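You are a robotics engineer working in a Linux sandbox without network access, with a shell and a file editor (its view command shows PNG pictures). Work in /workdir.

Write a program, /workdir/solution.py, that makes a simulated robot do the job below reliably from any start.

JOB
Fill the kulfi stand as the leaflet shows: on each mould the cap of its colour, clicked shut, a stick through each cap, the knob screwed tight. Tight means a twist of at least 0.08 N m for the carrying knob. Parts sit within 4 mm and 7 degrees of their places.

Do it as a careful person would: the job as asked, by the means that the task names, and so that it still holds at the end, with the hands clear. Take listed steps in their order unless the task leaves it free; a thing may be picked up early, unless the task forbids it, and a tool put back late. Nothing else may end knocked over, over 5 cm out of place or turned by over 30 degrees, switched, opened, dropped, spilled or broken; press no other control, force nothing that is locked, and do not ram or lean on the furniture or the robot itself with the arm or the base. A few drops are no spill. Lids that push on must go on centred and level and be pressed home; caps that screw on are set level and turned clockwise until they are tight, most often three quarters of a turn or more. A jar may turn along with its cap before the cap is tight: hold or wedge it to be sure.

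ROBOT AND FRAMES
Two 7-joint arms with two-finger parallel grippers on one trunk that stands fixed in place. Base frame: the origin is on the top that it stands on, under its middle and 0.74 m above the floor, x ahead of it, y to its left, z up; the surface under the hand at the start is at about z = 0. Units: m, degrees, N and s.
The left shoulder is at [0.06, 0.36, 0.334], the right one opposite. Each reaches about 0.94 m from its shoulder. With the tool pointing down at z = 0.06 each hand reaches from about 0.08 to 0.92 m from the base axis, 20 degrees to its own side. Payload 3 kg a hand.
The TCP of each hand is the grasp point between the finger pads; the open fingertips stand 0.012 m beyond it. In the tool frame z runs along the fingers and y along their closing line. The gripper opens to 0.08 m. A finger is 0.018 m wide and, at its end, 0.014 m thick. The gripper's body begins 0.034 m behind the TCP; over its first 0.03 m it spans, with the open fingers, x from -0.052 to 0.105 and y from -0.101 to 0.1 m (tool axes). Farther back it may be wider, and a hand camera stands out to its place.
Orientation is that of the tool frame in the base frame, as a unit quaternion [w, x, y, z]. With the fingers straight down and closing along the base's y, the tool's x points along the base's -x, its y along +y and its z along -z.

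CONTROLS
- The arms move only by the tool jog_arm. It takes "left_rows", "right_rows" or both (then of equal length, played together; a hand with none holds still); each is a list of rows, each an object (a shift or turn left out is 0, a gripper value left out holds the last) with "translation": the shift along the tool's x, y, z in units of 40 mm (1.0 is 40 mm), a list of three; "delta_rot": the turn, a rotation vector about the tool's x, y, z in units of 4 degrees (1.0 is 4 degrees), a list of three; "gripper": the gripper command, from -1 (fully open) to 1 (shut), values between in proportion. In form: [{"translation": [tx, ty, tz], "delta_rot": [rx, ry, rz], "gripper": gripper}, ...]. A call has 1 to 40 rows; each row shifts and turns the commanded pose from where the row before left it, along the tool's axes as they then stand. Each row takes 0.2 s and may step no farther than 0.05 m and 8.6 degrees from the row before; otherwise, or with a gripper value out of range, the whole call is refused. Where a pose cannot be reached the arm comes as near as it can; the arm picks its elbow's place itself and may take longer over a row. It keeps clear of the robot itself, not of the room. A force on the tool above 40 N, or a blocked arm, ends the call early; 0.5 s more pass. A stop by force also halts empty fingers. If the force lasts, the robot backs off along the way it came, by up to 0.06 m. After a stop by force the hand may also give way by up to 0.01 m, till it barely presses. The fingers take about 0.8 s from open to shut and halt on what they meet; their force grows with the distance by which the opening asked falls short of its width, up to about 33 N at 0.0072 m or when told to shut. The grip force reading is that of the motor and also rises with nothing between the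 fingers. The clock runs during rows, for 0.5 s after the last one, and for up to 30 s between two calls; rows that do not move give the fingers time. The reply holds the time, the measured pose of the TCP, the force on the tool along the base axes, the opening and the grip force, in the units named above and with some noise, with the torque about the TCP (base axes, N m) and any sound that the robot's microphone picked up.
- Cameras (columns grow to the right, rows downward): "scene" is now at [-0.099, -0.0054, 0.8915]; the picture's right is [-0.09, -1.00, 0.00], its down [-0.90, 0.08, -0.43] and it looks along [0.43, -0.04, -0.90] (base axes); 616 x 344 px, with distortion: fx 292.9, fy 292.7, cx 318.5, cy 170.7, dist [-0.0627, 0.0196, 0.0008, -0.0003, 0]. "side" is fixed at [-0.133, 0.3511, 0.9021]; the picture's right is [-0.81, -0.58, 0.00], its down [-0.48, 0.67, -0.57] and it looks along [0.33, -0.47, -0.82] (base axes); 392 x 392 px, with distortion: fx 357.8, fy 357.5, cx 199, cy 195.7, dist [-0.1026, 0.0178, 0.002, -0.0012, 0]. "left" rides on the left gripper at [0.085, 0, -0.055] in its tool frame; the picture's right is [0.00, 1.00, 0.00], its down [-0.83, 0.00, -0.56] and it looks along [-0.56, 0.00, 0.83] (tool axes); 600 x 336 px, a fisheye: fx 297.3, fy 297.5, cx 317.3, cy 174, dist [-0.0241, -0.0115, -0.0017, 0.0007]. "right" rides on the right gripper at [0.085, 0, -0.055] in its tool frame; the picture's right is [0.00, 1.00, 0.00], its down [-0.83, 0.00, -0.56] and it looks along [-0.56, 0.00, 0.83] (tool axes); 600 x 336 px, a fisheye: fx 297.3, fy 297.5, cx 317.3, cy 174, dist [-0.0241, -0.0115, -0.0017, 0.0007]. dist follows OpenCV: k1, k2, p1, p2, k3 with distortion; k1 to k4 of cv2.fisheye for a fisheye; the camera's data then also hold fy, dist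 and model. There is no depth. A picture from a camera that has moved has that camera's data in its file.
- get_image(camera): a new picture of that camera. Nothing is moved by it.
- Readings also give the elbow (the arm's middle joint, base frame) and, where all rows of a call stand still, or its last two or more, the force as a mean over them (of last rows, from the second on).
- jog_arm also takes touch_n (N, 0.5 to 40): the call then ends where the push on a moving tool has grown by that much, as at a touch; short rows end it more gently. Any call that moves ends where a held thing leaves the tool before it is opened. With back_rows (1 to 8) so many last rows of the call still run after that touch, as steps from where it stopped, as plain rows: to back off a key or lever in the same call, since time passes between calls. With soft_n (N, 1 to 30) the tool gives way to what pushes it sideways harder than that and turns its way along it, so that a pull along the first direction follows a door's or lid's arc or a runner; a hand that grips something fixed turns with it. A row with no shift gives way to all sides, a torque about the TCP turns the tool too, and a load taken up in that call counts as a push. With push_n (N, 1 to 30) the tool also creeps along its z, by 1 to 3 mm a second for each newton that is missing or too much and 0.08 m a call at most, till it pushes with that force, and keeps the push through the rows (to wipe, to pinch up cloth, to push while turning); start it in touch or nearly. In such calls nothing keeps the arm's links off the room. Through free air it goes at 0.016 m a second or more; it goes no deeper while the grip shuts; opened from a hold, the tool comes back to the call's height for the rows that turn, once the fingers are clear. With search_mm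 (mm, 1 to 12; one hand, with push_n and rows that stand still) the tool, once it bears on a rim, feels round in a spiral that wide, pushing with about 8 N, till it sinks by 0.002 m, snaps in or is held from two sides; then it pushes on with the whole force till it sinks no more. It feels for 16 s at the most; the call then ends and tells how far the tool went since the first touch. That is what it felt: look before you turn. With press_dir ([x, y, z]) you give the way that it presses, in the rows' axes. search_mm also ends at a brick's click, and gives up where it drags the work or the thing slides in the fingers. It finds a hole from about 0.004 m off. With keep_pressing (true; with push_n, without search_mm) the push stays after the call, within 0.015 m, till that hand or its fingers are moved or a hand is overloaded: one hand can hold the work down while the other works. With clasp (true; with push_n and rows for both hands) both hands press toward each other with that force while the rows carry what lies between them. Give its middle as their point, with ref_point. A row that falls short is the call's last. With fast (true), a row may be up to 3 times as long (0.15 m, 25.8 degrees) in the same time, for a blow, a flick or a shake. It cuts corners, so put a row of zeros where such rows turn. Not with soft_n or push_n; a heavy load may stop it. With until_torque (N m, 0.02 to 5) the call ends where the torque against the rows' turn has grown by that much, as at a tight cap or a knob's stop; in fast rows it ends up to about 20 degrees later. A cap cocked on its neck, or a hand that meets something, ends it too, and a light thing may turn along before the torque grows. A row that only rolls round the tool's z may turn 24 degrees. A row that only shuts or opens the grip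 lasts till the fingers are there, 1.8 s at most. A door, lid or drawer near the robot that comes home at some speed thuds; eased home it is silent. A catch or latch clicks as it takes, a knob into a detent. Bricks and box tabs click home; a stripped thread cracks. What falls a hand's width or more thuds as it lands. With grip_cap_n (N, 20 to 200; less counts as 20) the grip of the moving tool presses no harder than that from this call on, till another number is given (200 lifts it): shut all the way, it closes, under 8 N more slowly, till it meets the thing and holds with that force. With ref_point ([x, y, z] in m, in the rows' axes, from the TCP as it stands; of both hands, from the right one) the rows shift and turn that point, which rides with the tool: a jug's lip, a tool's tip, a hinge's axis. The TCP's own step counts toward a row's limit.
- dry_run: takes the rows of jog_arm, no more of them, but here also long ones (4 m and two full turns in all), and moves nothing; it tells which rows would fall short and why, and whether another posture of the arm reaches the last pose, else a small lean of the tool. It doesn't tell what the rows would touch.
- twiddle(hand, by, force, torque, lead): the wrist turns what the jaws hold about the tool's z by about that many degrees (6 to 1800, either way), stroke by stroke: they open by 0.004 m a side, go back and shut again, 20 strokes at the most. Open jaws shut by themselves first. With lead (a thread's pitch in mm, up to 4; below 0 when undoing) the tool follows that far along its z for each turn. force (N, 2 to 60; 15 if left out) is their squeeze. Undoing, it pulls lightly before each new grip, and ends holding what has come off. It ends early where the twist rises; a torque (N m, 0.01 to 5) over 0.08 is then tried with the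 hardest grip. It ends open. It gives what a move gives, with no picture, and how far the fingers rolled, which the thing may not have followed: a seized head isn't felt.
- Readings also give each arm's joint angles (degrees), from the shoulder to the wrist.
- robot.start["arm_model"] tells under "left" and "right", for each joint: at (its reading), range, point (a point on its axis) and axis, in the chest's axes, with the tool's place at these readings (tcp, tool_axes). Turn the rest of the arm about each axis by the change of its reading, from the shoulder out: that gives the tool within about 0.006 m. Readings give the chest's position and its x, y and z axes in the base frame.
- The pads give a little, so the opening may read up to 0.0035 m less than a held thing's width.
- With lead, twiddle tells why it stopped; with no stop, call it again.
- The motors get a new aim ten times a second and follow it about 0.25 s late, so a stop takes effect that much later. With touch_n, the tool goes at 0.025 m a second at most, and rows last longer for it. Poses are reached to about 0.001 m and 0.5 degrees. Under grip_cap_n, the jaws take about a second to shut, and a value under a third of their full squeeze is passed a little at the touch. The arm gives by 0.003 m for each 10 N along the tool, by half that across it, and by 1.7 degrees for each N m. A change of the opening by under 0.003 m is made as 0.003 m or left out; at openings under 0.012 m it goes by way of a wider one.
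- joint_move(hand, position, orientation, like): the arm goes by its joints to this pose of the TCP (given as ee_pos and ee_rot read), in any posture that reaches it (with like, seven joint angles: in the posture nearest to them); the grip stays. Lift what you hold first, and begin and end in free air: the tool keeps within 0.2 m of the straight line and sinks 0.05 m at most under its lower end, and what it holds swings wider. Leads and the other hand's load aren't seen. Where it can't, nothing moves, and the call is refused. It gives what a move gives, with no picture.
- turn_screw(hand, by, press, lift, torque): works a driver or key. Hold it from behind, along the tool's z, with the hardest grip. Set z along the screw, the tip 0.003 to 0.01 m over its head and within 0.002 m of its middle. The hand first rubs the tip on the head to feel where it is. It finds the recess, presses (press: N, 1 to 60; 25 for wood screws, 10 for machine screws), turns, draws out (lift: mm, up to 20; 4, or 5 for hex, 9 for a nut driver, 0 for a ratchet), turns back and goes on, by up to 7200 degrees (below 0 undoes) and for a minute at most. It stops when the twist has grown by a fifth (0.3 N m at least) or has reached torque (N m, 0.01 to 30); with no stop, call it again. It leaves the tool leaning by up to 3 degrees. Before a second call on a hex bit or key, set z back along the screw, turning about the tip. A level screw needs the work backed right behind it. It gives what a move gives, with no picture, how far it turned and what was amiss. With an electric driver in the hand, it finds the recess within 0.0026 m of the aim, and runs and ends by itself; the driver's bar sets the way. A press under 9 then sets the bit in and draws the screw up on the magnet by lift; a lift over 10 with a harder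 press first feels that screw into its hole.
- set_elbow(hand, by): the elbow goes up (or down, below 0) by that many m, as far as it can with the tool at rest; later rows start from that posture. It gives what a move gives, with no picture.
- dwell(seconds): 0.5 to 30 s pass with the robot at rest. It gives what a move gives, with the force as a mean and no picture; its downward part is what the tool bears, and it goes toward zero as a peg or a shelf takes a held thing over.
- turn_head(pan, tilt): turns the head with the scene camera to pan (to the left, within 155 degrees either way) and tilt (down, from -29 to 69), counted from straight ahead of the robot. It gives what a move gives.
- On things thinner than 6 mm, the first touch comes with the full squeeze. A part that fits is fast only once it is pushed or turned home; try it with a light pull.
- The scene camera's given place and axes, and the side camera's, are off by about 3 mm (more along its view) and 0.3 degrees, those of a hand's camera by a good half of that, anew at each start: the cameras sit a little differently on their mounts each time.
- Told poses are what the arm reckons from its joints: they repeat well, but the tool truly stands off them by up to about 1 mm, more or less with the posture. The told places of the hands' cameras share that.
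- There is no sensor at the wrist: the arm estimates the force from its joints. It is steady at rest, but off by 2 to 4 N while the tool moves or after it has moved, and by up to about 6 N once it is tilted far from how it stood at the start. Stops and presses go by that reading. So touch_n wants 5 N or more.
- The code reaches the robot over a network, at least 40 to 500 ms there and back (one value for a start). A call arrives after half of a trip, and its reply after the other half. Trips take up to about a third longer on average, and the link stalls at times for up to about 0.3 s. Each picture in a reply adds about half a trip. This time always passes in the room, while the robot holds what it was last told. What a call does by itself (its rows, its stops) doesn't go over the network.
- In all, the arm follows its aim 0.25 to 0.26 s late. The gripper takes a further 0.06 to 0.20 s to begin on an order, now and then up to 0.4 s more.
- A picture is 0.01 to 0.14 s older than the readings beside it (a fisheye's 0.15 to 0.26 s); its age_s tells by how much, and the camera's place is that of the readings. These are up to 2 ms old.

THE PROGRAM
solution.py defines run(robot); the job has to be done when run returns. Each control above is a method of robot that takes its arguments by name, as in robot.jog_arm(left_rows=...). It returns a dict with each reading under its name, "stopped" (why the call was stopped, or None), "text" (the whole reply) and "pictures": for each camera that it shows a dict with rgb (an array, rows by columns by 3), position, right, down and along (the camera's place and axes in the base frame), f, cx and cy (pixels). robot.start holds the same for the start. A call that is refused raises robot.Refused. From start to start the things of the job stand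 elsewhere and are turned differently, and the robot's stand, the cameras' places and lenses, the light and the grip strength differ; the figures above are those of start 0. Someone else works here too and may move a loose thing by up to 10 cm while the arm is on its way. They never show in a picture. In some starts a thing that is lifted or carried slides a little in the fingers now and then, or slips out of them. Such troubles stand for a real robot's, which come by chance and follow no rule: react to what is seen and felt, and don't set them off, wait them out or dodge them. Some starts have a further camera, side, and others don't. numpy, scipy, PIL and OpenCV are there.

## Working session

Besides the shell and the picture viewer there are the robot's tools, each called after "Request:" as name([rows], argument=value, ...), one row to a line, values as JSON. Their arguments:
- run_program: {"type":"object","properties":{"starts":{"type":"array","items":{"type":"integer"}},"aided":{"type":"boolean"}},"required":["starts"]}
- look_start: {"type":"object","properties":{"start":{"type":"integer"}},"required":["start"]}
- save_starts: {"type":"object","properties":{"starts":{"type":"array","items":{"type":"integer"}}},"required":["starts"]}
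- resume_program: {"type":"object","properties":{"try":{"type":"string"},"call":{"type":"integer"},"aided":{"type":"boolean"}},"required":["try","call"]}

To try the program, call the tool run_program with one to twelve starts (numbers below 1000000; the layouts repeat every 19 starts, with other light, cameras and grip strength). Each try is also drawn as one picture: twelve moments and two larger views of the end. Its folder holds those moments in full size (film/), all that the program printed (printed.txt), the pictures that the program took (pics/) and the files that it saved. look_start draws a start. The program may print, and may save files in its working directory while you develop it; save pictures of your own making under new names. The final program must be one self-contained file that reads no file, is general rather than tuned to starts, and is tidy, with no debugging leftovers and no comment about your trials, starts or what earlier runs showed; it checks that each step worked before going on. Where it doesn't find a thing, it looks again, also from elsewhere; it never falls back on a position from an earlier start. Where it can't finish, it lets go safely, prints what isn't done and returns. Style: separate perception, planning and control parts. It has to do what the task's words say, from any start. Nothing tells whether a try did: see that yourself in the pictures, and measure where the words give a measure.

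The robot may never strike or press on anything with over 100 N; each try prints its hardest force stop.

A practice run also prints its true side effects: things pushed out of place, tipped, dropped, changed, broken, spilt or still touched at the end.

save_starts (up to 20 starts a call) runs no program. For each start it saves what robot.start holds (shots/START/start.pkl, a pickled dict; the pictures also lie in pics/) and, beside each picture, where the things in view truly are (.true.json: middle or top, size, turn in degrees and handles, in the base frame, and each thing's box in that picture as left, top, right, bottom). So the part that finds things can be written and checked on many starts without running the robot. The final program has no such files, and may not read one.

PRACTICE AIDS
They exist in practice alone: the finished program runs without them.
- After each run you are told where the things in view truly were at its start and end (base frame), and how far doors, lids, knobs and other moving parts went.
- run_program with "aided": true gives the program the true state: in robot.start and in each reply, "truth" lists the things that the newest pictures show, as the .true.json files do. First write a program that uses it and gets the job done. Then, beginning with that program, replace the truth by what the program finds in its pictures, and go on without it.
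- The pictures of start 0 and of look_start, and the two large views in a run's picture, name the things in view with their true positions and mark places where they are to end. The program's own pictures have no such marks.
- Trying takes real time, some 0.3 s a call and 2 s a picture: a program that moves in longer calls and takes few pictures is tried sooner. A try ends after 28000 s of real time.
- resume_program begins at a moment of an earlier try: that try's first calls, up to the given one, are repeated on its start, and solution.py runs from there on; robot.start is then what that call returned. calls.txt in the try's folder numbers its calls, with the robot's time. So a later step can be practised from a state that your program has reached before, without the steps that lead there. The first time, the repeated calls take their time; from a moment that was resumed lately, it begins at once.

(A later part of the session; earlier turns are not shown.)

```bash
cd /workdir; sed -n 271,530p src/c_scene.py
```

```text
    """For each cell, the mean of the maps, each read at its offset from that cell."""
    return sum(np.roll(each, -np.round(offset[:2] / CELL).astype(int), (0, 1))
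               for each, offset in zip(maps, offsets)) / len(offsets)


def outline_votes(edges, body):
    """For each cell, how well the edges bear out the body, as seen from above, shifted from the origin to there."""
    points, tangents = body.contour(UP, 0.006)
    hidden = body.contains(points[:, None] + np.arange(0, 0.05, 0.002)[:, None] * UP).any(1)
    seen = ~hidden & (np.abs(tangents[:, 2]) < 0.9)
    levels = np.abs(points[seen, 2:] - LEVELS).argmin(1)
    directions = np.abs(tangents[seen, :2] @ DIRECTIONS.T).argmin(1)
    return gathered([edges[i][j] for i, j in zip(levels, directions)], points[seen])


def refit(views, part, bodies, others, reach):
    """The part where these bodies of it best fit the views, and their support; one that stands is kept standing."""
    side = unit(np.cross(UP, part.body.axis) + [1e-6, 0, 0])
    rise = 0.15 * part.body.shape.radius if part.fallen else 0.003
    spread = [0.003, 0.003, 0, 0, 0, 0] if part.standing else [0.003, 0.003, rise, 6, 6, 6]
    motion, support = fit_bodies(views, bodies, spread, reach, others, part.body.middle,
                                 np.c_[np.cross(side, UP), side, UP])
    return replace(part, body=part.body.moved(motion)), support


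def settle(views, part, others):
    """The part where it best fits the views that look down on it, and how well they bear it out."""
    middle = part.body.middle
    weights = np.array([view.shows(middle[None], others)[0] * unit(view.eye - middle)[2] for view in views])
    views = [views[i] for i in np.argsort(-weights)[:3] if weights[i] > min(0.7, 0.9 * weights.max())]
    part, support = refit(views, part, [part.body], others, 11)
    return part, support * min(2 * part.likeness(views, others), 1)


def find_fallen(views, edges, kind, colour, known, back, least):
    """A part where it has fallen, short of the table's back, and how well the views bear it out; or None and 0."""
    if kind is STICKS:
        images = [rod_image(view) for view in views]
    else:
        images = [np.float32(likeness(kind.side, colour, view.tints(view.pixels))) for view in views]
    paint = mean_on_grid(views, images, [0.007 + kind.shape.radius * 0.7])
    room = clear_of(known, 0.002 if kind is STICKS else -0.005) * (GRID[..., 0] > 0.13) * (GRID[..., 0] < back)
    guesses = []
    for tilt in kind.tilts:
        for bearing in np.arange(0, 360, 0.6 / kind.shape.height if tilt < 180 else 360):
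            body = resting(kind.shape, tilt, bearing)
            points = body.at(np.linspace(0, 0.14, 24)[:, None]) if kind is STICKS else body.ring(*kind.side.heights, 0.006)
            votes = outline_votes(edges, body) * np.sqrt(gathered([paint] * len(points), points)) * room
            guesses += [(vote, body.moved((np.eye(3), np.r_[place, 0]))) for place, vote in peaks(votes, 0.0, 0.05, 2)]
    fits = [(*settle(views, Part(kind, colour, body), known), vote)
            for vote, body in sorted(guesses, key=lambda guess: -guess[0])[:4 if kind is STICKS else 16]]
    part, support, vote = max(fits, key=lambda fit: fit[1] * fit[2], default=(None, 0, 0))
    return (part, support) if support * vote > least * (2 if kind is STICKS else 1) else (None, 0.0)


class Scene:
    """Where the stand and the loose parts were last seen, and what is on the stand."""

    def __init__(self):
        self.leaflet = None
        self.stand = None
        self.trays = []
        self.loose = []
        self.empty_holders = []
        self.fitted = []         # the steps whose parts are on the stand
        self.misses = Counter()  # how often each part was searched for in vain

    def standing(self, shape, place):
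        """A body of the shape that stands at the place, on a tray or on the table."""
        return upright(shape, place, floor_at(place, self.trays))

    def home(self, kind, colour):
        return upright(kind.shape, self.stand.place(colour), kind.seat)

    def receiver(self, kind, colour):
        """The body that is to take a part, where that can be seen on its own."""
        if kind is KNOBS:
            return upright(POST, self.stand.centre)
        return self.home(BELOW[kind], colour) if kind in BELOW else None

    def assembly(self):
        return self.stand.bodies() + [self.home(*step) for step in self.fitted] if self.stand else []

    def loose_bodies(self, without=None):
        return [body for part in self.loose if part is not without for body in part.bodies()]

    def candidates(self, kind, colour):
        return [part for part in self.loose if part.kind is kind and (kind is STICKS or part.colour == colour)]

    def missing(self, kind):
        """The colours of the parts of a kind that are neither on the stand nor known to be loose."""
        colours = [step[1] for step in STEPS if step[0] is kind and step not in self.fitted]
        if kind is STICKS:
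            return (len(colours) - len(self.candidates(kind, None))) * list(BAMBOO.tints)
        return [colour for colour in colours if not self.candidates(kind, colour)]

    def lacks(self, kind, colour):
        """Whether a part that this step might need is missing or has fallen."""
        return (bool({colour, *BAMBOO.tints} & set(self.missing(kind)))
                or any(part.fallen for part in self.candidates(kind, colour)))

    def free_places(self, kind, without=None):
        """A few places at which a part of the kind can be stood: in the empty holders, or else well apart on the trays."""
        others = self.assembly() + self.loose_bodies(without)
        if kind is STICKS:
            return [holder.foot for holder in self.empty_holders
                    if all(np.linalg.norm((body.foot - holder.foot)[:2]) > 0.015 for body in others)]
        spots = GRID[::5, ::5]
        room = np.min([np.linalg.norm(spots - body.middle[:2], axis=2) - body.shape.radius
                       for body in others + self.empty_holders], 0, initial=0.11)
        on_tray = np.any([tray.beyond_rim(spots) < -0.045 for tray in self.trays], 0)
        votes = (room > 0.055) * on_tray * (1 + 5 * room - np.linalg.norm((spots - WORK_MIDDLE) * [2, 1], axis=2))
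        return [np.r_[place, TRAY_FLOOR] for place, _ in peaks(np.kron(votes, np.ones((5, 5))), 0.1, 0.09, 6)]

    def forget(self, part):
        self.loose = [other for other in self.loose if other is not part]

    def take_up(self, part):
        self.forget(part)
        self.empty_holders += part.bodies()[1:]

    def take_survey(self, views):
        """Finds the stand and all loose parts anew; a part that does not stand where it stood gets a closer search."""
        def stood_there(part):
            return any(old.kind is part.kind and not old.fallen
                       and np.linalg.norm((old.body.foot - part.body.foot)[:2]) < 0.006 for old in before)

        if self.leaflet is None:
            self.leaflet = find_leaflet(views)
        stand, before = find_stand(views), self.loose if self.stand else None
        if stand and self.stand:
            stand.angle += 72 * round((self.stand.angle - stand.angle) / 72)
        self.stand, self.loose = stand or self.stand, []
        if self.stand is None:
            return
        self.trays = max(find_trays(views, self.stand), self.trays, key=len)
        for kind in (CAPS, MOULDS, STICKS, KNOBS):
            found = find_parts(views, kind, self.missing(kind), self.assembly() + self.loose_bodies() + self.empty_holders)
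            self.loose += [replace(part, body=self.standing(kind.shape, part.body.foot))
                           for part in found if before is None or stood_there(part)]
        edges = edges_by_level(views) if any(self.missing(kind) for kind in KINDS) else None
        for kind in (CAPS, MOULDS, STICKS, KNOBS):
            for colour in self.missing(kind):
                self.search(views, edges, kind, colour)

    def search(self, views, edges, kind, colour):
        """Adds a missing part to the loose ones if the views show it; after each miss a fainter sign of it will do."""
        known, back = self.assembly() + self.loose_bodies(), 0.56 if self.leaflet is None else self.leaflet[0] - 0.005
        least = LEAST_FALLEN * 0.85 ** min(self.misses[kind, colour], 3)
        finds = [find_fallen(views, edges, kind, colour, known, back, least)]
        for part in find_parts(views, kind, 3 * [colour], known):
            part.body = self.standing(kind.shape, part.body.foot)
            support = settle(views, part, known)[1]
            if support > LEAST_STANDING:
                finds.append((part, support + 0.05))
        part, _ = max(finds, key=lambda find: find[1])
        if part:
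            self.loose.append(part)
        else:
            self.misses[kind, colour] += 1

    def track_part(self, views, part):
        """Sharpens a part's place, by the last view alone where it stands; tells whether it is still there."""
        others = self.assembly() + self.loose_bodies(without=part)
        reach = 10 if part.standing or len(views) > 1 else 20
        found, support = refit(views[-1:] if part.standing else views, part, part.bodies(), others, reach)
        coloured = part.patch.glossy and support > 0.35 or found.likeness(views[-1:], others) >= LEAST_LIKENESS
        if support < (SURE_SUPPORT if part.kind is STICKS else LEAST_SUPPORT) or not coloured:
            self.forget(part)
            return False
        part.body = found.body
        return True

    def track_stand(self, view, held=()):
        """Sharpens the stand's place; tells whether it is still there."""
        motion, support = fit_bodies([view], self.assembly(), [0.003, 0.003, 0, 0, 0, 3.0], 10,
                                     [*held, *self.loose_bodies()])
        if support >= LEAST_SUPPORT:
            self.stand = self.stand.moved(motion)
        return support >= LEAST_SUPPORT

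    def locate(self, view, body, held=()):
        """Where a body of the assembly truly is, and the fit's support."""
        others = [other for other in self.assembly()
                  if other.shape is not body.shape or np.linalg.norm(other.foot - body.foot) > 0.01]
        motion, support = fit_bodies([view], [body], [0.001, 0.001, 0, 0, 0, 0], 6, [*held, *others])
        return body.moved(motion), support

    def evidence_at_home(self, view, kind, colour, short):
        """How well edges and colour bear out that the part is in its home, or at most that far short of it."""
        body, support = max((self.locate(view, self.home(kind, colour).moved((np.eye(3), lift * UP)))
                             for lift in np.arange(0.0, short + 0.001, 0.002)), key=lambda fit: fit[1])
        part = Part(kind, "bamboo" if kind is STICKS else colour, body)
        return support if kind.top.glossy else support * np.sqrt(part.likeness([view], self.assembly()))


def stick_tip(view, body):
    """A ray to the lower end of a held stick, where its hue ends or its shade takes a step; None if it shows no end."""
    level = body.at((view.eye - body.foot) @ body.axis)
    line = level + STICK.radius * unit(view.eye - level) - body.axis / np.linspace(1 / 0.096, 1 / 0.6, 560)[:, None]
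    colours = np.log(view.sample(view.rgb, view.project(line)[None])[0] + 8)
    change = colours - np.median(colours[:200], 0)
    shade = change.mean(1, keepdims=True)
    steps = shade[:, 0] - np.cumsum(np.gradient(cv2.GaussianBlur(shade, (0, 0), 4)[:, 0]).clip(-0.004, 0.004))
    unlike = np.hypot(np.linalg.norm(change - shade, axis=1) / 0.13, (steps - np.median(steps[:200])) / 0.22)
    end = np.cumsum(1 - np.minimum(unlike, 2)).argmax()
    return unit(line[end] - view.eye) if 110 < end < len(line) - 20 else None


def stick_slide(view, body):
    """The motion by which a held stick has slid along the fingers, as the rim of its upper end shows it."""
    around = np.r_[-50:51:10, 130:231:10]
    rim = body.at(STICK.height - STICK_BEVEL) + STICK.radius * heading(around) @ view.tool[:, :2].T
    tangents = heading(around + 90) @ view.tool[:, :2].T
    fits = []
    for drop, slide, reach in SLIDES:
        lower = -drop * body.axis
        (rot, shift), support = fit_motion([view], lambda _, motion: (rim + lower + motion[1], tangents), view.tcp,
                                           view.tool, np.array([0, 0.0002, slide, 0, 0, 0]), reach)
        fits.append((support - 0.15 * bool(fits), support, (rot, shift + lower)))
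    _, support, motion = max(fits, key=lambda fit: fit[0])
    return motion if support > 0.4 else STILL


def track_held_stick(view, body):
    """As track_held, for a stick: its sides give its lean across the picture, and its two ends the rest."""
    tcp, tool = view.tcp, view.tool
    motion, support = fit_bodies([view], [replace(body, shape=STICK_SIDES)], [0, 0.0004, 0, 0.5, 0, 0], 8, [], tcp, tool)
    body = body.moved(motion)
    body = body.moved(stick_slide(view, body))
    ray = stick_tip(view, body)
    if support < LEAST_SUPPORT or ray is None:
        return None
    pivot = body.at((tcp - body.foot) @ body.axis)
    length = np.linalg.norm(pivot - body.foot)
    eye = view.eye - (STICK.radius - STICK_BEVEL) * tool[:, 0]
    nearest = eye + ray * ((pivot - eye) @ ray)
    foot = nearest + ray * np.sqrt(max(length ** 2 - ((nearest - pivot) ** 2).sum(), 0))
    return Body(STICK, foot, unit(pivot - foot))


def track_held(view, body):
    """Where a part now sits between the fingers, having been where body says; None if it can't be made out."""
    if body.shape is STICK:
        return track_held_stick(view, body)
    across, fits = view.tool[:, 1], []
    frame = np.c_[np.cross(body.axis, across), across, -body.axis]
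    skew = 0.2 + 4 * abs(body.axis @ view.tool[:, 0])  # the jaws may not square up a part that they take aslant
    for drop, slide, reach in SLIDES:
        lower = replace(body, foot=body.at(-drop))
        motion, support = fit_bodies([view], [lower], [slide, 0.0004, slide, skew, 1200 * slide, 0], reach,
                                     pivot=view.tcp, frame=frame)
        fits.append((support - 0.04 * bool(fits), support, lower.moved(motion)))
    _, support, body = max(fits, key=lambda fit: fit[0])
    return body if support >= LEAST_SUPPORT else None
```

```bash
cd /workdir; for d in runs/0{1[5-9],2[0-9],3[0-5],38}_start*; do [ -f $d/trace.txt ] || continue; awk -v d=$(basename $d) '/^==/{s=$2} /left the tool/ && !/^!!/ {match($0,/\[[^]]*\]/); print d, s, $1, $2, substr($0,RSTART,RLENGTH)} /^!! .*(slipped|empty|lost|gone)/{print d, s, $0}' $d/trace.txt; done | cut -c1-140; ls runs | wc -l
```

```text
015_start5 pink-mould 96 t165.0 [0.3711 0.2827 0.2242]
021_start2 purple-cap 402 t613.0 [0.4096 0.1278 0.2   ]
021_start6 yellow-mould 37 t51.5 [0.3031 0.214  0.1863]
026_start19 white-mould 135 t236.2 [ 0.3984 -0.0463  0.1761]
026_start19 yellow-stick 494 t1087.5 [ 0.4247 -0.2907  0.283 ]
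026_start34 pink-stick 484 t934.6 [ 0.4615 -0.3605  0.2304]
026_start36 pink-mould 108 t181.5 [0.3737 0.29   0.1844]
026_start36 pink-mould 206 t349.7 [0.3741 0.2916 0.1926]
029_start19 yellow-mould 50 t85.0 [ 0.2769 -0.0713  0.1413]
029_start19 purple-mould 175 t315.6 [0.1631 0.2015 0.2022]
029_start40 purple-mould 164 t269.7 [0.2167 0.2899 0.2634]
029_start45 yellow-mould 42 t64.3 [0.2808 0.3222 0.2081]
029_start46 green-stick 417 t942.4 [ 0.4466 -0.3002  0.2517]
030_start31 green-mould 45 t81.7 [0.4412 0.425  0.1856]
035_start62 green-mould 73 t114.0 [0.4325 0.3771 0.1856]
035_start62 green-mould 196 t316.7 [0.4321 0.3757 0.1858]
038_start117 purple-mould 155 t256.2 [0.2884 0.2516 0.1861]
038_start117 purple-mould 197 t332.9 [ 0.3679 -0.0024  0.2374]
143
```

```bash
cd /workdir; cat src/e_control.py
```

```text
# ======================================================================================
# Control: one hand's moves, grip and pictures
# ======================================================================================

FULL_OPENING = 0.08
GUARD = 7.0  # N: the push at which a careful move ends


class Trouble(Exception):
    """A step did not work out."""


class Refusal(Trouble):
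    """The robot did not accept a call."""


class Hand:
    """Drives one arm and keeps its latest readings."""

    def __init__(self, robot, side, readings):
        self.robot, self.side, self.readings = robot, side, readings
        self.arm = Arm(robot.start["arm_model"][side], np.array(robot.start["chest position"]))
        self.other = None
        self.mount = CAMERA_MOUNT
        self.held = None       # the part between the fingers, with its body in the tool's axes
        self.width = 0.0       # what the jaws should read on that part
        self.way_out = []      # the corners of the way up from a grasp, while the hand is on it
        self.commanded = None  # the TCP and axes that the arm was last told, where they are known
        self.sounds = []

    def call(self, control, **arguments):
        try:
            reply = getattr(self.robot, control)(**arguments)
        except self.robot.Refused as refusal:
            raise Refusal(f"{control} was refused: {refusal}") from refusal
        self.readings.update(reply)
        if reply.get("heard"):
            self.sounds.append(str(reply["heard"]))
        return reply

    def reading(self, name):
        return np.array(self.readings[f"{self.side}_{name}"], float)

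    @property
    def axes(self):
        return Rotation.from_quat(np.roll(self.reading("ee_rot"), -1)).as_matrix()

    @property
    def pose(self):
        return pose_of(self.reading("ee_pos"), self.axes)

    @property
    def posture(self):
        return self.reading("joint angles")

    @property
    def opening(self):
        return float(self.reading("gripper_width"))

    def jog(self, rows, **options):
        return self.call("jog_arm", **{f"{self.side}_rows": rows}, **options)

    def play(self, poses, **options):
        """Jogs through the poses; tells whether something stopped it."""
        position, axes = self.commanded or (self.pose[:3], self.axes)
        rows = []
        for pose, next_axes in zip(poses, tool_axes(poses)):
            turn = Rotation.from_matrix(axes.T @ next_axes).as_rotvec(degrees=True)
            rows.append({"translation": ((pose[:3] - position) @ axes / 0.04).tolist(),
                         "delta_rot": (turn / 4).tolist()})
            position, axes = pose[:3], next_axes
        reply = self.jog(rows, **options)
        self.commanded = None if reply["stopped"] or "out of reach" in reply["text"] else (position, axes)
        return bool(reply["stopped"])

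    def move(self, goal, step=0.035, turn=0.0, **options):
        """Moves to the pose, turning the way that is nearest to turn; tells whether something stopped it."""
        for _ in range(2):
            start, goal = self.pose, np.array(goal, float)
            goal[3] = start[3] + turn + wrap(goal[3] - start[3] - turn)
            goal[4] = start[4] + wrap(goal[4] - start[4])
            span = goal - start
            count = int(max(1.15 * np.linalg.norm(span[:3]) / step, np.linalg.norm(span[3:]) / 7.0)) + 1
            for poses in np.array_split(self.arm.way(start, goal, count), count // 41 + 1):
                if self.play(poses, **options):
                    return True
            miss = np.linalg.norm(self.pose[:3] - goal[:3])
            if miss < 0.002 and abs(wrap(self.pose[3] - goal[3])) < 1.5:
                return False
            self.commanded, turn = None, 0.0
        if miss > 0.004 or abs(wrap(self.pose[3] - goal[3])) > 3:
            raise Trouble(f"the {self.side} hand fell short of its aim")
        return False

    def go(self, goal, **options):
        """A move through free air; one that goes down among the things is slow, and a touch ends it."""
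        if goal[2] < min(self.pose[2], HOVER_HEIGHT) - 0.01:
            options["touch_n"] = GUARD
        if self.move(goal, **options):
            raise Trouble(f"the {self.side} hand was stopped: {self.readings['stopped']}")

    def rise(self, height):
        if self.pose[2] < height - 0.002:
            self.go(at_height(self.pose, height))

    def leave(self, height=None):
        """Goes up the way that it came, to the height or else to where it hovered."""
        for corner in self.way_out[:-1]:
            if corner[2] > self.pose[2] - 0.01:
                self.go(corner)
        hover, self.way_out = max([HOVER_HEIGHT] + [corner[2] for corner in self.way_out]), []
        self.rise(height or hover)

    def feel_down(self, pose, slowly_from=0.008):
        """Sinks to a little below the pose, ending at a touch; tells whether there was one."""
        if self.pose[2] > pose[2] + slowly_from + 0.002 and self.move(lifted(pose, slowly_from), touch_n=GUARD):
            return True
        goal = lifted(pose, -0.007)
        rows = int(np.clip((self.pose[2] - goal[2]) / 0.0018, 2, 40))
        return self.play(self.arm.way(self.pose, goal, rows), touch_n=GUARD) or self.pose[2] > goal[2] + 0.002

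    def travel(self, posture, space):
        """Takes the posture, by the joints and high above the work."""
        if np.abs(self.posture - posture).max() < 3:
            return
        if self.pose[2] < TRAVEL_HEIGHT - 0.02:
            self.rise(HOVER_HEIGHT)
            self.go(self.arm.at_ease(at_height(self.pose, TRAVEL_HEIGHT)))
        arm = self.arm.among(self.other.arm.capsules(self.other.posture), self.held and self.held.body)
        for variant in range(8):
            hops = plan_travel(arm, self.posture, posture, space, variant)
            if hops:
                with suppress(Refusal):
                    return self.hop(np.array(hops))
        raise Trouble(f"no free way for the {self.side} arm")

    def hop(self, postures):
        _, _, positions, axes = self.arm.frames(postures)
        self.commanded = None
        for like, position, quaternion in zip(postures, positions, Rotation.from_matrix(axes).as_quat()):
            if self.call("joint_move", hand=self.side, position=position.tolist(),
                         orientation=np.roll(quaternion, 1).tolist(), like=like.tolist())["stopped"]:
                raise Trouble(f"the {self.side} arm was stopped on its way")
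        self.commanded = positions[-1], axes[-1]

    def press(self, force, seconds, **options):
        """Presses straight down with that force."""
        self.jog([{}] * round(seconds / 0.2), push_n=force, press_dir=(-UP @ self.axes).tolist(), **options)
        self.commanded = None

    def screw(self, angle, torque):
        """Turns what lies between the jaws down a fine thread; tells whether it has come tight."""
        reply = self.call("twiddle", hand=self.side, by=angle, force=20, torque=torque, lead=1.0)
        self.commanded = None
        return "torque asked" in (reply["stopped"] or "")

    def grip(self, opening):
        self.jog([{"gripper": float(np.clip(1 - 2 * opening / FULL_OPENING, -1, 1))}])

    def seize(self, part, height):
        """Shuts the jaws on a part at that height along it."""
        self.grip(0.0)
        self.held, self.width = replace(part, body=in_tool(part.body, self.pose)), part.kind.shape.width_at(height)
        self.check_grip()

    def release(self):
        self.grip(self.held.kind.opening)
        self.held = None

    def is_gripping(self):
        return self.held is not None and abs(self.opening - self.width) < 0.003

    def check_grip(self):
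        if not self.is_gripping():
            raise Trouble(f"the {self.held.kind.name} is not between the fingers")

    def held_body(self):
        return self.held.body.moved((self.axes, self.pose[:3]))

    def look_at_held(self):
        """Sees how the part sits between the fingers; gives the view and the part's body."""
        view = self.look()
        self.check_grip()
        body = track_held(view, self.held.body.moved((view.tool, view.tcp)))
        if body is None:
            raise Trouble(f"the held {self.held.kind.name} can't be made out")
        self.held.body = body.moved((view.tool.T, -view.tool.T @ view.tcp))
        return view, body

    def look(self):
        """A picture of the hand's camera, taken at rest."""
        self.call("dwell", seconds=0.5)
        picture = self.call("get_image", camera=self.side)["pictures"][self.side]
        return View(picture, self.reading("ee_pos"), self.opening, self.mount)
```

```bash
cd /workdir; sed -n '135,570p' src/d_planning.py
```

```text
        self.limits = np.array(model["range"], float)
        self.limits[[0, 2]] = self.limits[[0, 2]].clip(-WIDEST_SWING, WIDEST_SWING)
        self.limits[3, 0] = STRETCHED_ELBOW
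        self.pivots = np.array(model["point"]) + chest
        self.axes = unit(np.array(model["axis"], float))
        self.tcp = np.array(model["tcp"]) + chest
        self.tool = np.array(model["tool_axes"], float).T
        self.base = self.pivots[0]
        self.margin = LIMIT_MARGIN
        self.corners = self.HAND_CORNERS
        self.neighbours = [HEAD_POLE]

    def among(self, capsules, load=None):
        """The same arm beside these capsules of the other one, and with a load (a body in the tool's axes)."""
        arm = copy(self)
        arm.neighbours = [HEAD_POLE, *capsules]
        if load:
            arm.corners = np.insert(self.corners, -1, [load.foot, load.at(load.shape.height)], 0)
        return arm

    def without_margin(self):
        arm = copy(self)
        arm.margin = 0.0
        return arm

    def frames(self, postures):
        """The joints' pivots and axes, the TCP and the tool's axes."""
        rot, shift = np.tile(np.eye(3), (len(postures), 1, 1)), np.zeros((len(postures), 3))
        pivots, axes = [], []
        for pivot, axis, angle in zip(self.pivots, self.axes, (postures - self.reference).T):
            pivots.append(rot @ pivot + shift)
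            axes.append(rot @ axis)
            rot = rot @ turns_about(axis, angle)
            shift = pivots[-1] - rot @ pivot
        return np.stack(pivots, 1), np.stack(axes, 1), rot @ self.tcp + shift, rot @ self.tool

    def reach(self, postures, poses, steps, any_yaw=False):
        """Moves to the poses by least joint motion, as the robot does; gives the postures and what they miss by."""
        wanted = tool_axes(poses)
        for step in range(steps + 1):
            pivots, axes, tcp, tool = self.frames(postures)
            turn = np.cross(tool, wanted, axis=1)
            error = np.hstack([poses[:, :3] - tcp, turn[..., 2] if any_yaw else turn.sum(2) / 2])
            if step == steps:
                upside_down = (tool[..., 2] * wanted[..., 2]).sum(1) < 0
                return postures, np.abs(error).max(1) + upside_down
            jacobian = np.concatenate([np.cross(axes, tcp[:, None] - pivots), axes], 2)
            gram = jacobian.transpose(0, 2, 1) @ jacobian + 2e-5 * np.eye(6)
            change = np.degrees(jacobian @ np.linalg.solve(gram, error[..., None]))[..., 0]
            postures = postures + change / np.maximum(np.abs(change).max(1, keepdims=True) / 20, 1)

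    def way(self, start, end, count):
        """Poses from start to end (left out: the start), bent round the arm's base."""
        def polar(poses):
            flat = poses[..., :2] - self.base[:2]
            return np.concatenate([np.linalg.norm(flat, axis=-1)[..., None],
                                   np.arctan2(flat[..., 1:], flat[..., :1]), poses[..., 2:]], -1)

        share = np.linspace(0, 1, count + 1)[1:].reshape(-1, *[1] * np.ndim(start))
        way = polar(start) + share * (polar(end) - polar(start))
        way[..., :2] = self.base[:2] + way[..., :1] * np.stack([np.cos(way[..., 1]), np.sin(way[..., 1])], -1)
        return way

    def at_ease(self, poses):
        """The poses, pushed a little away from either arm's base where near it, and drawn in where far out."""
        eased = np.array(poses, float)
        for base, far in ((self.base[:2], 0.66), (self.base[:2] * [1, -1], np.inf)):
            radius = np.linalg.norm(poses[..., :2] - base, axis=-1, keepdims=True)
            eased[..., :2] += unit(poses[..., :2] - base) * np.clip(np.clip(radius, 0.34, far) - radius, -0.1, 0.07)
        return eased

    def spheres(self, postures):
        """Spheres that fill the hand, and those that fill the forearm; and the upper arm's capsules."""
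        pivots, axes, tcp, tool = self.frames(postures)
        shoulder, elbow, wrist = (pivots[:, [i]] for i in (0, 3, 5))
        hand = tcp[:, None] + self.corners @ tool.transpose(0, 2, 1)
        links = np.concatenate([elbow, (elbow + wrist) / 2, (elbow + 3 * wrist) / 4, wrist, wrist + 0.06 * axes[:, [5]],
                                wrist - 0.06 * axes[:, [5]], (tcp - 0.18 * tool[..., 2])[:, None]], 1)
        across = 0.065 * axes[:, [1]]
        capsules = [(shoulder * [1, 1, 0], shoulder, 0.075), (shoulder - across, shoulder + across, 0.065),
                    (shoulder, elbow, 0.07)]
        return hand, links, capsules

    def capsules(self, posture):
        """The whole arm in one posture as capsules (start, end, radius) with a berth round them; the last is the hand."""
        hand, links, capsules = self.spheres(posture[None])
        capsules += [(links[0, 0], links[0, 3], 0.08), (links[0, 3], hand[0, -1], 0.11)]
        return [(start, end, radius + BERTH) for start, end, radius in capsules]

    def clearance(self, postures, space):
        """How far hand and forearm stay from the rest of the robot and the room, and the forearm from the things."""
        hand, links, own = self.spheres(postures)
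        gaps = [np.minimum(space.room_gap(links), space.column_gap(links)) - 0.062, space.room_gap(hand[:, 4:8]) - 0.02,
                (np.abs(np.abs(hand) - np.abs(self.base) * [1, 1, 0]) - BASE_PLATE).max(2)]
        for start, end, radius in own + self.neighbours:
            gaps.append(distance_to_segment(hand, start, end) - radius - 0.022)
        for start, end, radius in own[:2] + self.neighbours:
            gaps.append(distance_to_segment(links, start, end) - radius - 0.058)
        return np.concatenate(gaps, 1).min(1)

    def strain(self, postures, space):
        """A cost that grows near the joints' limits and where clearance is short; infinite beyond."""
        gap = self.clearance(postures, space)
        slack = np.minimum(postures - self.limits[:, 0], self.limits[:, 1] - postures).min(1) - self.margin
        return np.where((gap > 0) & (slack > 0), np.exp(-gap.clip(0) / 0.015) + np.exp(-slack.clip(0) / 5), np.inf)

    def follow(self, postures, corners, space):
        """Plays ways from corner to corner (each an array of poses); gives the last postures and the worst strains."""
        postures, worst = postures.copy(), np.zeros(len(postures))
        for start, end in zip(corners, corners[1:]):
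            span = np.abs(end - start).max(0, initial=0) / [0.04, 0.04, 0.04, 15.0, 15.0]
            for poses in self.way(start, end, int(span.max()) + 2):
                live = np.isfinite(worst)
                postures[live], miss = self.reach(postures[live], poses[live], 3)
                strain = np.maximum(worst[live], self.strain(postures[live], space))
                worst[live] = np.where(miss < 0.002, strain, np.inf)
        return postures, worst

    def postures_at(self, poses):
        """A spread of postures for each of the poses, which share their position; and which pose each is for."""
        seeds = np.random.default_rng(1).uniform(*self.NATURAL.T, (240, 7))
        seeds[:120, [2, 4]] *= 0.3
        tipped = np.repeat(poses[:1], len(seeds), 0)
        tipped[:, 3:] = poses[np.arange(len(seeds)) % len(poses), 3:]
        seeds, miss = self.reach(seeds, tipped, 25, any_yaw=True)
        seeds = seeds[(miss < 0.05) & (seeds[:, 3] > 25)]
        seeds = seeds[np.argsort(np.abs(seeds[:, [2, 4]]).sum(1))]
        seeds = seeds[np.sort(np.unique(np.round(seeds[:, [0, 2, 4]] / 22), axis=0, return_index=True)[1])][:60]
        index = np.tile(np.arange(len(poses)), len(seeds))
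        postures = np.repeat(seeds, len(poses), 0)
        _, axes, _, tool = self.frames(postures)
        wanted = tool_axes(poses[index])[..., 1]
        roll = np.arctan2((np.cross(tool[..., 1], wanted) * axes[:, 6]).sum(1), (tool[..., 1] * wanted).sum(1))
        middle = self.limits[6].mean()
        postures[:, 6] = middle + wrap(postures[:, 6] + np.degrees(roll) - middle)
        postures, miss = self.reach(postures, poses[index], 8)
        return postures[miss < 0.001], index[miss < 0.001]


def awkwardness(postures):
    """A small cost for an elbow or a wrist that is swung aside."""
    return (postures[:, 2] / 100) ** 2 + (postures[:, 4] / 200) ** 2


@dataclass
class Plan:
    """How one hand gets to a pose: the posture to travel to, and what that and all that follows costs."""
    hand: str
    pose: np.ndarray
    sidestep: np.ndarray
    posture: np.ndarray
    cost: float
    height: float = 0.0  # at which it takes the part


def plan_carries(arm, postures, starts, ends, costs, space):
    """For each start, the best of the end poses to go over to and sink to.

    Gives those poses, with the yaw unwrapped the way the hand is to turn, and the ways' costs.
    """
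    each = 2 * len(ends)
    postures, starts = np.repeat(postures, each, 0), np.repeat(starts, each, 0)
    goals = np.tile(np.repeat(ends, 2, 0), (len(starts) // each, 1))
    turn = wrap(goals[:, 3] - starts[:, 3])
    turn[1::2] -= 360 * np.sign(turn[1::2] + 1e-9)
    goals[:, 3] = starts[:, 3] + turn
    over = at_height(goals, starts[:, 2])
    total = np.tile(np.repeat(costs, 2), len(starts) // each) + np.abs(turn) / 500
    live = np.abs(turn) < 290
    total[~live] = np.inf
    postures, across = arm.follow(postures[live], [starts[live], over[live]], space)
    postures, down = arm.follow(postures, [over[live], goals[live]], space)
    total[live] += across + down + awkwardness(postures)
    best = total.reshape(-1, each).argmin(1) + np.arange(0, len(total), each)
    return goals[best], total[best]


def plan_approach(hand, arm, poses, costs, sidestep, space, onward):
    """The best plan for coming down to one of the poses; None if there is none.

    onward(postures, poses), if given, tells the cost of what is to follow from there.
    """
    postures, index = arm.postures_at(poses)
    cost = costs[index] + awkwardness(postures) + arm.strain(postures, space)
    keep = np.argsort(cost)[:min(700, np.isfinite(cost).sum())]
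    postures, poses, cost = postures[keep], poses[index[keep]], cost[keep]
    corners = [poses, *way_up(poses, sidestep, HOVER_HEIGHT)]
    corners.append(arm.at_ease(at_height(corners[-1], corners[-1][:, 2].clip(TRAVEL_HEIGHT))))
    entries, strain = arm.follow(postures, corners, space)
    cost = cost + strain
    keep = np.argsort(cost)[:min(300, np.isfinite(cost).sum())]
    if onward and len(keep):
        cost[keep] += onward(postures[keep], poses[keep])
    for i in sorted(keep, key=cost.__getitem__)[:5]:
        if cost[i] < np.inf and plan_travel(arm, PARKED, entries[i], space):
            return Plan(hand, poses[i], sidestep, entries[i], cost[i])
    return None


def plan_travel(arm, start, goal, space, variant=0):
    """Postures, a short hop apart, that take an arm from start to goal high above the work; None if there are none.

    Each variant gives another way.
    """
    def plain(posture):
        """Two untwisted postures that face the same way: one upright, one drawn in."""
        swing = np.clip(posture[0] + 0.8 * posture[2], -80, 60)
        return [np.r_[max(swing, 0), shoulder, min(swing, 0), elbow, 0, 85, posture[6]]
                for shoulder, elbow in ((-15, 120), (FARTHEST_BACK, 150))]

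    def room(postures):
        hand, links, _ = arm.spheres(postures)
        wrist_out = np.linalg.norm((links[:, 3] - arm.base)[:, :2], axis=1)
        return np.minimum.reduce([hand[..., 2].min(1) - 0.215, space.room_gap(hand).min(1) - 0.03,
                                  wrist_out - 0.075, arm.clearance(postures, space)])

    def free(firsts, lasts):
        """Which straight ways have room; next to an end that is short of room they may be so too."""
        way = np.linspace(firsts, lasts, 25)
        away = np.abs(way[..., None, :6] - ends[:, :6]).max(-1)
        least = (room(ends) - 0.002 + 0.001 * (away - 10).clip(0)).min(-1).clip(None, 0)
        return (room(way.reshape(-1, 7)).reshape(least.shape) > least).all(0)

    def length(firsts, lasts):
        return np.linalg.norm((lasts - firsts) * [1, 1, 1, 1, 0.5, 0.5, 0.2], axis=-1)

    ends, random = np.array([start, goal]), np.random.default_rng(variant)
    if not variant and free(ends[:1], ends[1:])[0]:
        return short_hops(arm, ends)
    stops = random.dirichlet([0.3, 0.3, 0.15, 0.4, 0.15, 0.4], 900) @ np.array([*ends, *plain(start), *plain(goal)])
    stops = np.clip(stops + random.normal(0, 1, (900, 7)) * random.uniform(5, 22, (900, 1)),
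                    arm.limits[:, 0] + 8, arm.limits[:, 1] - 8)
    stops[:, 1] = stops[:, 1].clip(FARTHEST_BACK)
    stops = stops[room(stops) > 0]
    firsts, lasts = (np.flatnonzero(free(end, stops)) for end in ends)
    if not len(firsts) or not len(lasts):
        return None
    pairs = np.vstack([np.tile(np.intersect1d(firsts, lasts), (2, 1)).T,
                       np.c_[random.choice(firsts, 4000), random.choice(lasts, 4000)]])
    first, last = stops[pairs.T]
    cost = length(start, first) + length(first, last) + length(last, goal) + 40 * (pairs[:, 0] != pairs[:, 1])
    for batch in np.array_split(np.argsort(cost), 10):
        found = pairs[batch[free(first[batch], last[batch])]]
        if len(found):
            return short_hops(arm, [start, *stops[list(dict.fromkeys(found[0]))], goal])
    return None


def short_hops(arm, route):
    """Divides a route of postures so that on each hop the tool keeps near a straight line."""
    hops = []
    for first, last in zip(route, route[1:]):
        tcp = arm.frames(np.linspace(first, last, 25))[2]
        bow = distance_to_segment(tcp, tcp[0], tcp[-1] + 1e-6).max()
        sag = min(tcp[0, 2], tcp[-1, 2]) - tcp[:, 2].min()
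        hops += list(np.linspace(first, last, int(np.sqrt(max(bow / 0.12, sag / 0.03))) + 2)[1:])
    return hops


def pose_for(grip, foot, yaw, tilt=0.0):
    """The pose at which a part (grip: where it is in the tool's axes) has its foot at that point, with that tilt."""
    upright_at = np.degrees(np.arctan2(grip.axis[0], -grip.axis[2]))
    pose = np.array([0.0, 0.0, 0.0, yaw, upright_at - np.copysign(tilt, upright_at)])
    pose[:3] = foot - tool_axes(pose) @ grip.foot
    return pose


def grasp_poses(body, height, yaws, pitch, trays):
    """Poses that take a part at that height along it, if the fingertips can go so low; a tipped hand stays higher."""
    cos, sin = heading(abs(pitch))
    x, y, z = point = body.at(height)
    tips = max(z - FINGERTIP, floor_at(point, trays) + 0.1 * body.shape.radius)
    return np.array([[x, y, tips + FINGERTIP * cos + FINGER_WIDTH / 2 * sin, yaw, pitch] for yaw in yaws])


def in_tool(body, pose):
    """A body in the axes of the tool at the pose, once the jaws have shut on it and drawn it to their middle."""
    axes, plane = tool_axes(pose), np.array([1.0, 0.0, 1.0])
    axis, height = unit(body.axis @ axes * plane), (pose[:3] - body.foot) @ body.axis
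    return Body(body.shape, (body.at(height) - pose[:3]) @ axes * plane - height * axis, axis)


@dataclass
class Aim:
    """Where a part's foot is to go, the hand's yaws that may put it there, a cost for each, and the part's tilt."""
    foot: np.ndarray
    yaws: np.ndarray
    costs: np.ndarray
    tilt: float = 0.0

    def poses(self, kind, grip, space):
        """The poses that have the held part there with room for the hand to let go, and their costs."""
        poses = np.array([pose_for(grip, self.foot, wrap(yaw), self.tilt) for yaw in self.yaws])
        roomy = space.hand_gap(poses, kind.opening) > 0.002
        return poses[roomy], self.costs[roomy]


def aim_at_rest(place, fallen=None):
    """For a part that is to stand at the place, or to lie there as that fallen body does."""
    aim = Aim(place, np.arange(0.0, 360.0, 36.0), np.zeros(10))
    if fallen:
        aim.foot, aim.tilt = at_height(place, resting(fallen.shape, fallen.tilt, 0.0).foot[2]), fallen.tilt
    return aim


def aim_at_home(kind, colour, scene):
    """At a ring the hand keeps its camera outside, where the post is not in its way."""
    foot = scene.home(kind, colour).foot
    if kind is KNOBS:
        return aim_at_rest(foot)
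    aside = np.array([0.0, -12.0, 12.0] + [-45.0, 45.0] * (kind is STICKS))
    return Aim(foot, scene.stand.bearing(colour) + 180 + aside, np.sqrt(np.abs(aside) / 130))


def carry_height(kind):
    """Where the TCP is when a held part clears all that stands on the table."""
    return CARRY_HEIGHT + kind.grasp


def waiting_height(kind):
    """Where a held part's foot waits over its place; a stick's end waits where it shows against the plain cap."""
    return kind.ledges[0] + (0.028 if kind is STICKS else 0.014)


def sidesteps_for(arm, body, space):
    """No step aside; and for a part near an arm's base, where it is cramped, also a step away from that."""
    base = min(arm.base[:2], arm.base[:2] * [1, -1], key=lambda base: np.linalg.norm(body.foot[:2] - base))
    step = 0.07 * unit(body.foot[:2] - base)
    swept = np.vstack([body.ring(0.0, body.shape.radius) + np.r_[share * step, CLOSE_OVER] for share in (0.5, 1)])
    if np.linalg.norm(body.foot[:2] - base) < 0.32 and space.column_gap(swept).min() > 0.005:
        return [np.zeros(2), step]
    return [np.zeros(2)]


def grasps_for(kind, body, to_offer):
    """The ways to take a part, as (height, yaws, pitch); one that is to be offered keeps its top free."""
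    if FALLEN < body.tilt < UPSIDE_DOWN:
        fans = [body.bearing + turn + np.array([-5.0, 0.0, 5.0]) for turn in ([0] if to_offer else [0, 180])]
    else:
        fans = [np.arange(-185.0, 175.0, 5.0)]
    if to_offer:
        handles = kind.handles if abs(body.tilt - max(kind.tilts)) < 25 else ()
        return [(height, fans[0], pitch) for height in handles for pitch in OFFER_PITCHES]
    return [(kind.grasp, yaws, pitch) for yaws in fans for pitch in PITCHES]


def roomiest(kind, poses, sidestep, space):
    """Of every three grasp poses the roomiest, if the hand can come down to it; and how much room it has there."""
    passed = [poses] + [lifted(poses, CLOSE_OVER) + np.r_[share * sidestep, 0, 0, 0]
                        for share in (0.3, 0.6, 1) if sidestep.any()]
    gaps = np.min([space.hand_gap(each, kind.opening) for each in passed], 0)
    best = (gaps.reshape(-1, 3) + [0, 0.001, 0]).argmax(1) + np.arange(0, len(poses), 3)
    best = best[gaps[best] >= 0.004]
    return poses[best], gaps[best]


def carrying_costs(arm, kind, sidestep, ends, costs, space):
    """A function that tells for grasps (postures and poses) what it costs to take the part on to one of the ends."""
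    def onward(postures, starts):
        corners = [starts, *way_up(starts, sidestep, carry_height(kind))]
        postures, lift = arm.follow(postures, corners, space)
        return lift + plan_carries(arm, postures, corners[-1], ends, costs, space)[1]

    return onward


def plan_pick(arms, space, kind, body, aim, bias, to_offer=False):
    """The best plan for taking a part so that this hand, or with to_offer the other one, can bring it to the aim.

    bias(hand, pitch) gives a cost to begin with. Gives None if there is no such plan.
    """
    options = [(bias(hand, pitch) + abs(pitch) / 10 + 0.7 * sidestep.any(), hand, sidestep, height, yaws, pitch)
               for hand in arms for height, yaws, pitch in grasps_for(kind, body, to_offer)
               for sidestep in sidesteps_for(arms[hand], body, space)]
    best = None
    for extra, hand, sidestep, height, yaws, pitch in sorted(options, key=lambda option: option[0]):
        if best and best.cost < extra + 1.2:
            break
        poses, gaps = roomiest(kind, grasp_poses(body, height, yaws, pitch, space.trays), sidestep, space)
        if not len(poses):
            continue
        onward = None
        if not to_offer:
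            ends, costs = aim.poses(kind, in_tool(body, poses[0]), space)
            if not len(ends) or abs(ends[0, 4]) > STEEPEST:
                continue
            onward = carrying_costs(arms[hand], kind, sidestep, ends, costs, space)
        plan = plan_approach(hand, arms[hand], poses, extra + 2 * np.exp(-gaps / 0.008), sidestep, space, onward)
        if plan is None or best and best.cost <= plan.cost:
            continue
        if not to_offer or plan_handover(arms, hand, kind, in_tool(body, plan.pose), aim, space):
            best = replace(plan, height=height)
    return best


def plan_handover(arms, hand, kind, grip, aim, space):
    """A posture in which a hand offers its part upright, and a plan for the other to take it; None if there is none.

    The taker's fingers lie across the giver's, but on a mould, where they would meet its palm, alongside them.
    """
    giver, taker, still = arms[hand], arms[OTHER[hand]], np.zeros(2)
    pitch = pose_for(grip, MEETING, 0.0)[4]
    place = MEETING + 0.12 * UP * (abs(pitch) > 135)
    offers = np.array([[*place, -np.sign(giver.base[1]) * turn, pitch] for turn in np.arange(30.0, 151.0, 20.0)])
    postures, index = giver.postures_at(offers)
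    costs = giver.follow(postures, [offers[index], backed_off(offers[index])], space)[1] + awkwardness(postures)
    options = []
    for i in np.argsort(costs)[:min(12, np.isfinite(costs).sum())]:
        offer = offers[index[i]]
        body = grip.moved((tool_axes(offer), offer[:3]))
        poses = grasp_poses(body, kind.grasp, offer[3] + np.array([180] if kind is MOULDS else [90, 270]), 0.0, [])
        onward = carrying_costs(taker, kind, still, *aim.poses(kind, in_tool(body, poses[0]), space), space)
        plan = plan_approach(OTHER[hand], taker.among(giver.capsules(postures[i])[:-1]), poses, np.zeros(2), still,
                             space, lambda *grasps: onward(*grasps).clip(None, 5.0))
        if plan and plan_travel(giver, PARKED, postures[i], space):
            options.append((costs[i] + plan.cost, postures[i], replace(plan, height=kind.grasp)))
    return min(options, key=lambda option: option[0])[1:] if options else None


def lookout(plan, point):
    """The highest pose on a plan's way down from which the hand's camera has the point well inside its picture."""
    top = way_up(plan.pose, plan.sidestep, HOVER_HEIGHT)[-1]
    for height in np.linspace(top[2], plan.pose[2] + CLOSE_OVER, 8):
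        pose = at_height(top, height)
        right, down, along = CAMERA_AXES @ ((point - pose[:3]) @ tool_axes(pose) - CAMERA_MOUNT)
        if abs(down) < 0.42 * along and abs(right) < 0.9 * along:
            break
    return pose


def plan_view(arm, place, space):
    """A posture with the hand at the place and its camera looking about straight down; None if there is none."""
    poses = np.array([[*place, yaw, 29.0] for yaw in (0.0, -20.0, 20.0)])
    postures, index = arm.postures_at(poses)
    cost = arm.strain(postures, space) + awkwardness(postures) + (index > 0) if len(index) else [np.inf]
    return postures[np.argmin(cost)] if np.isfinite(cost).any() else None
```

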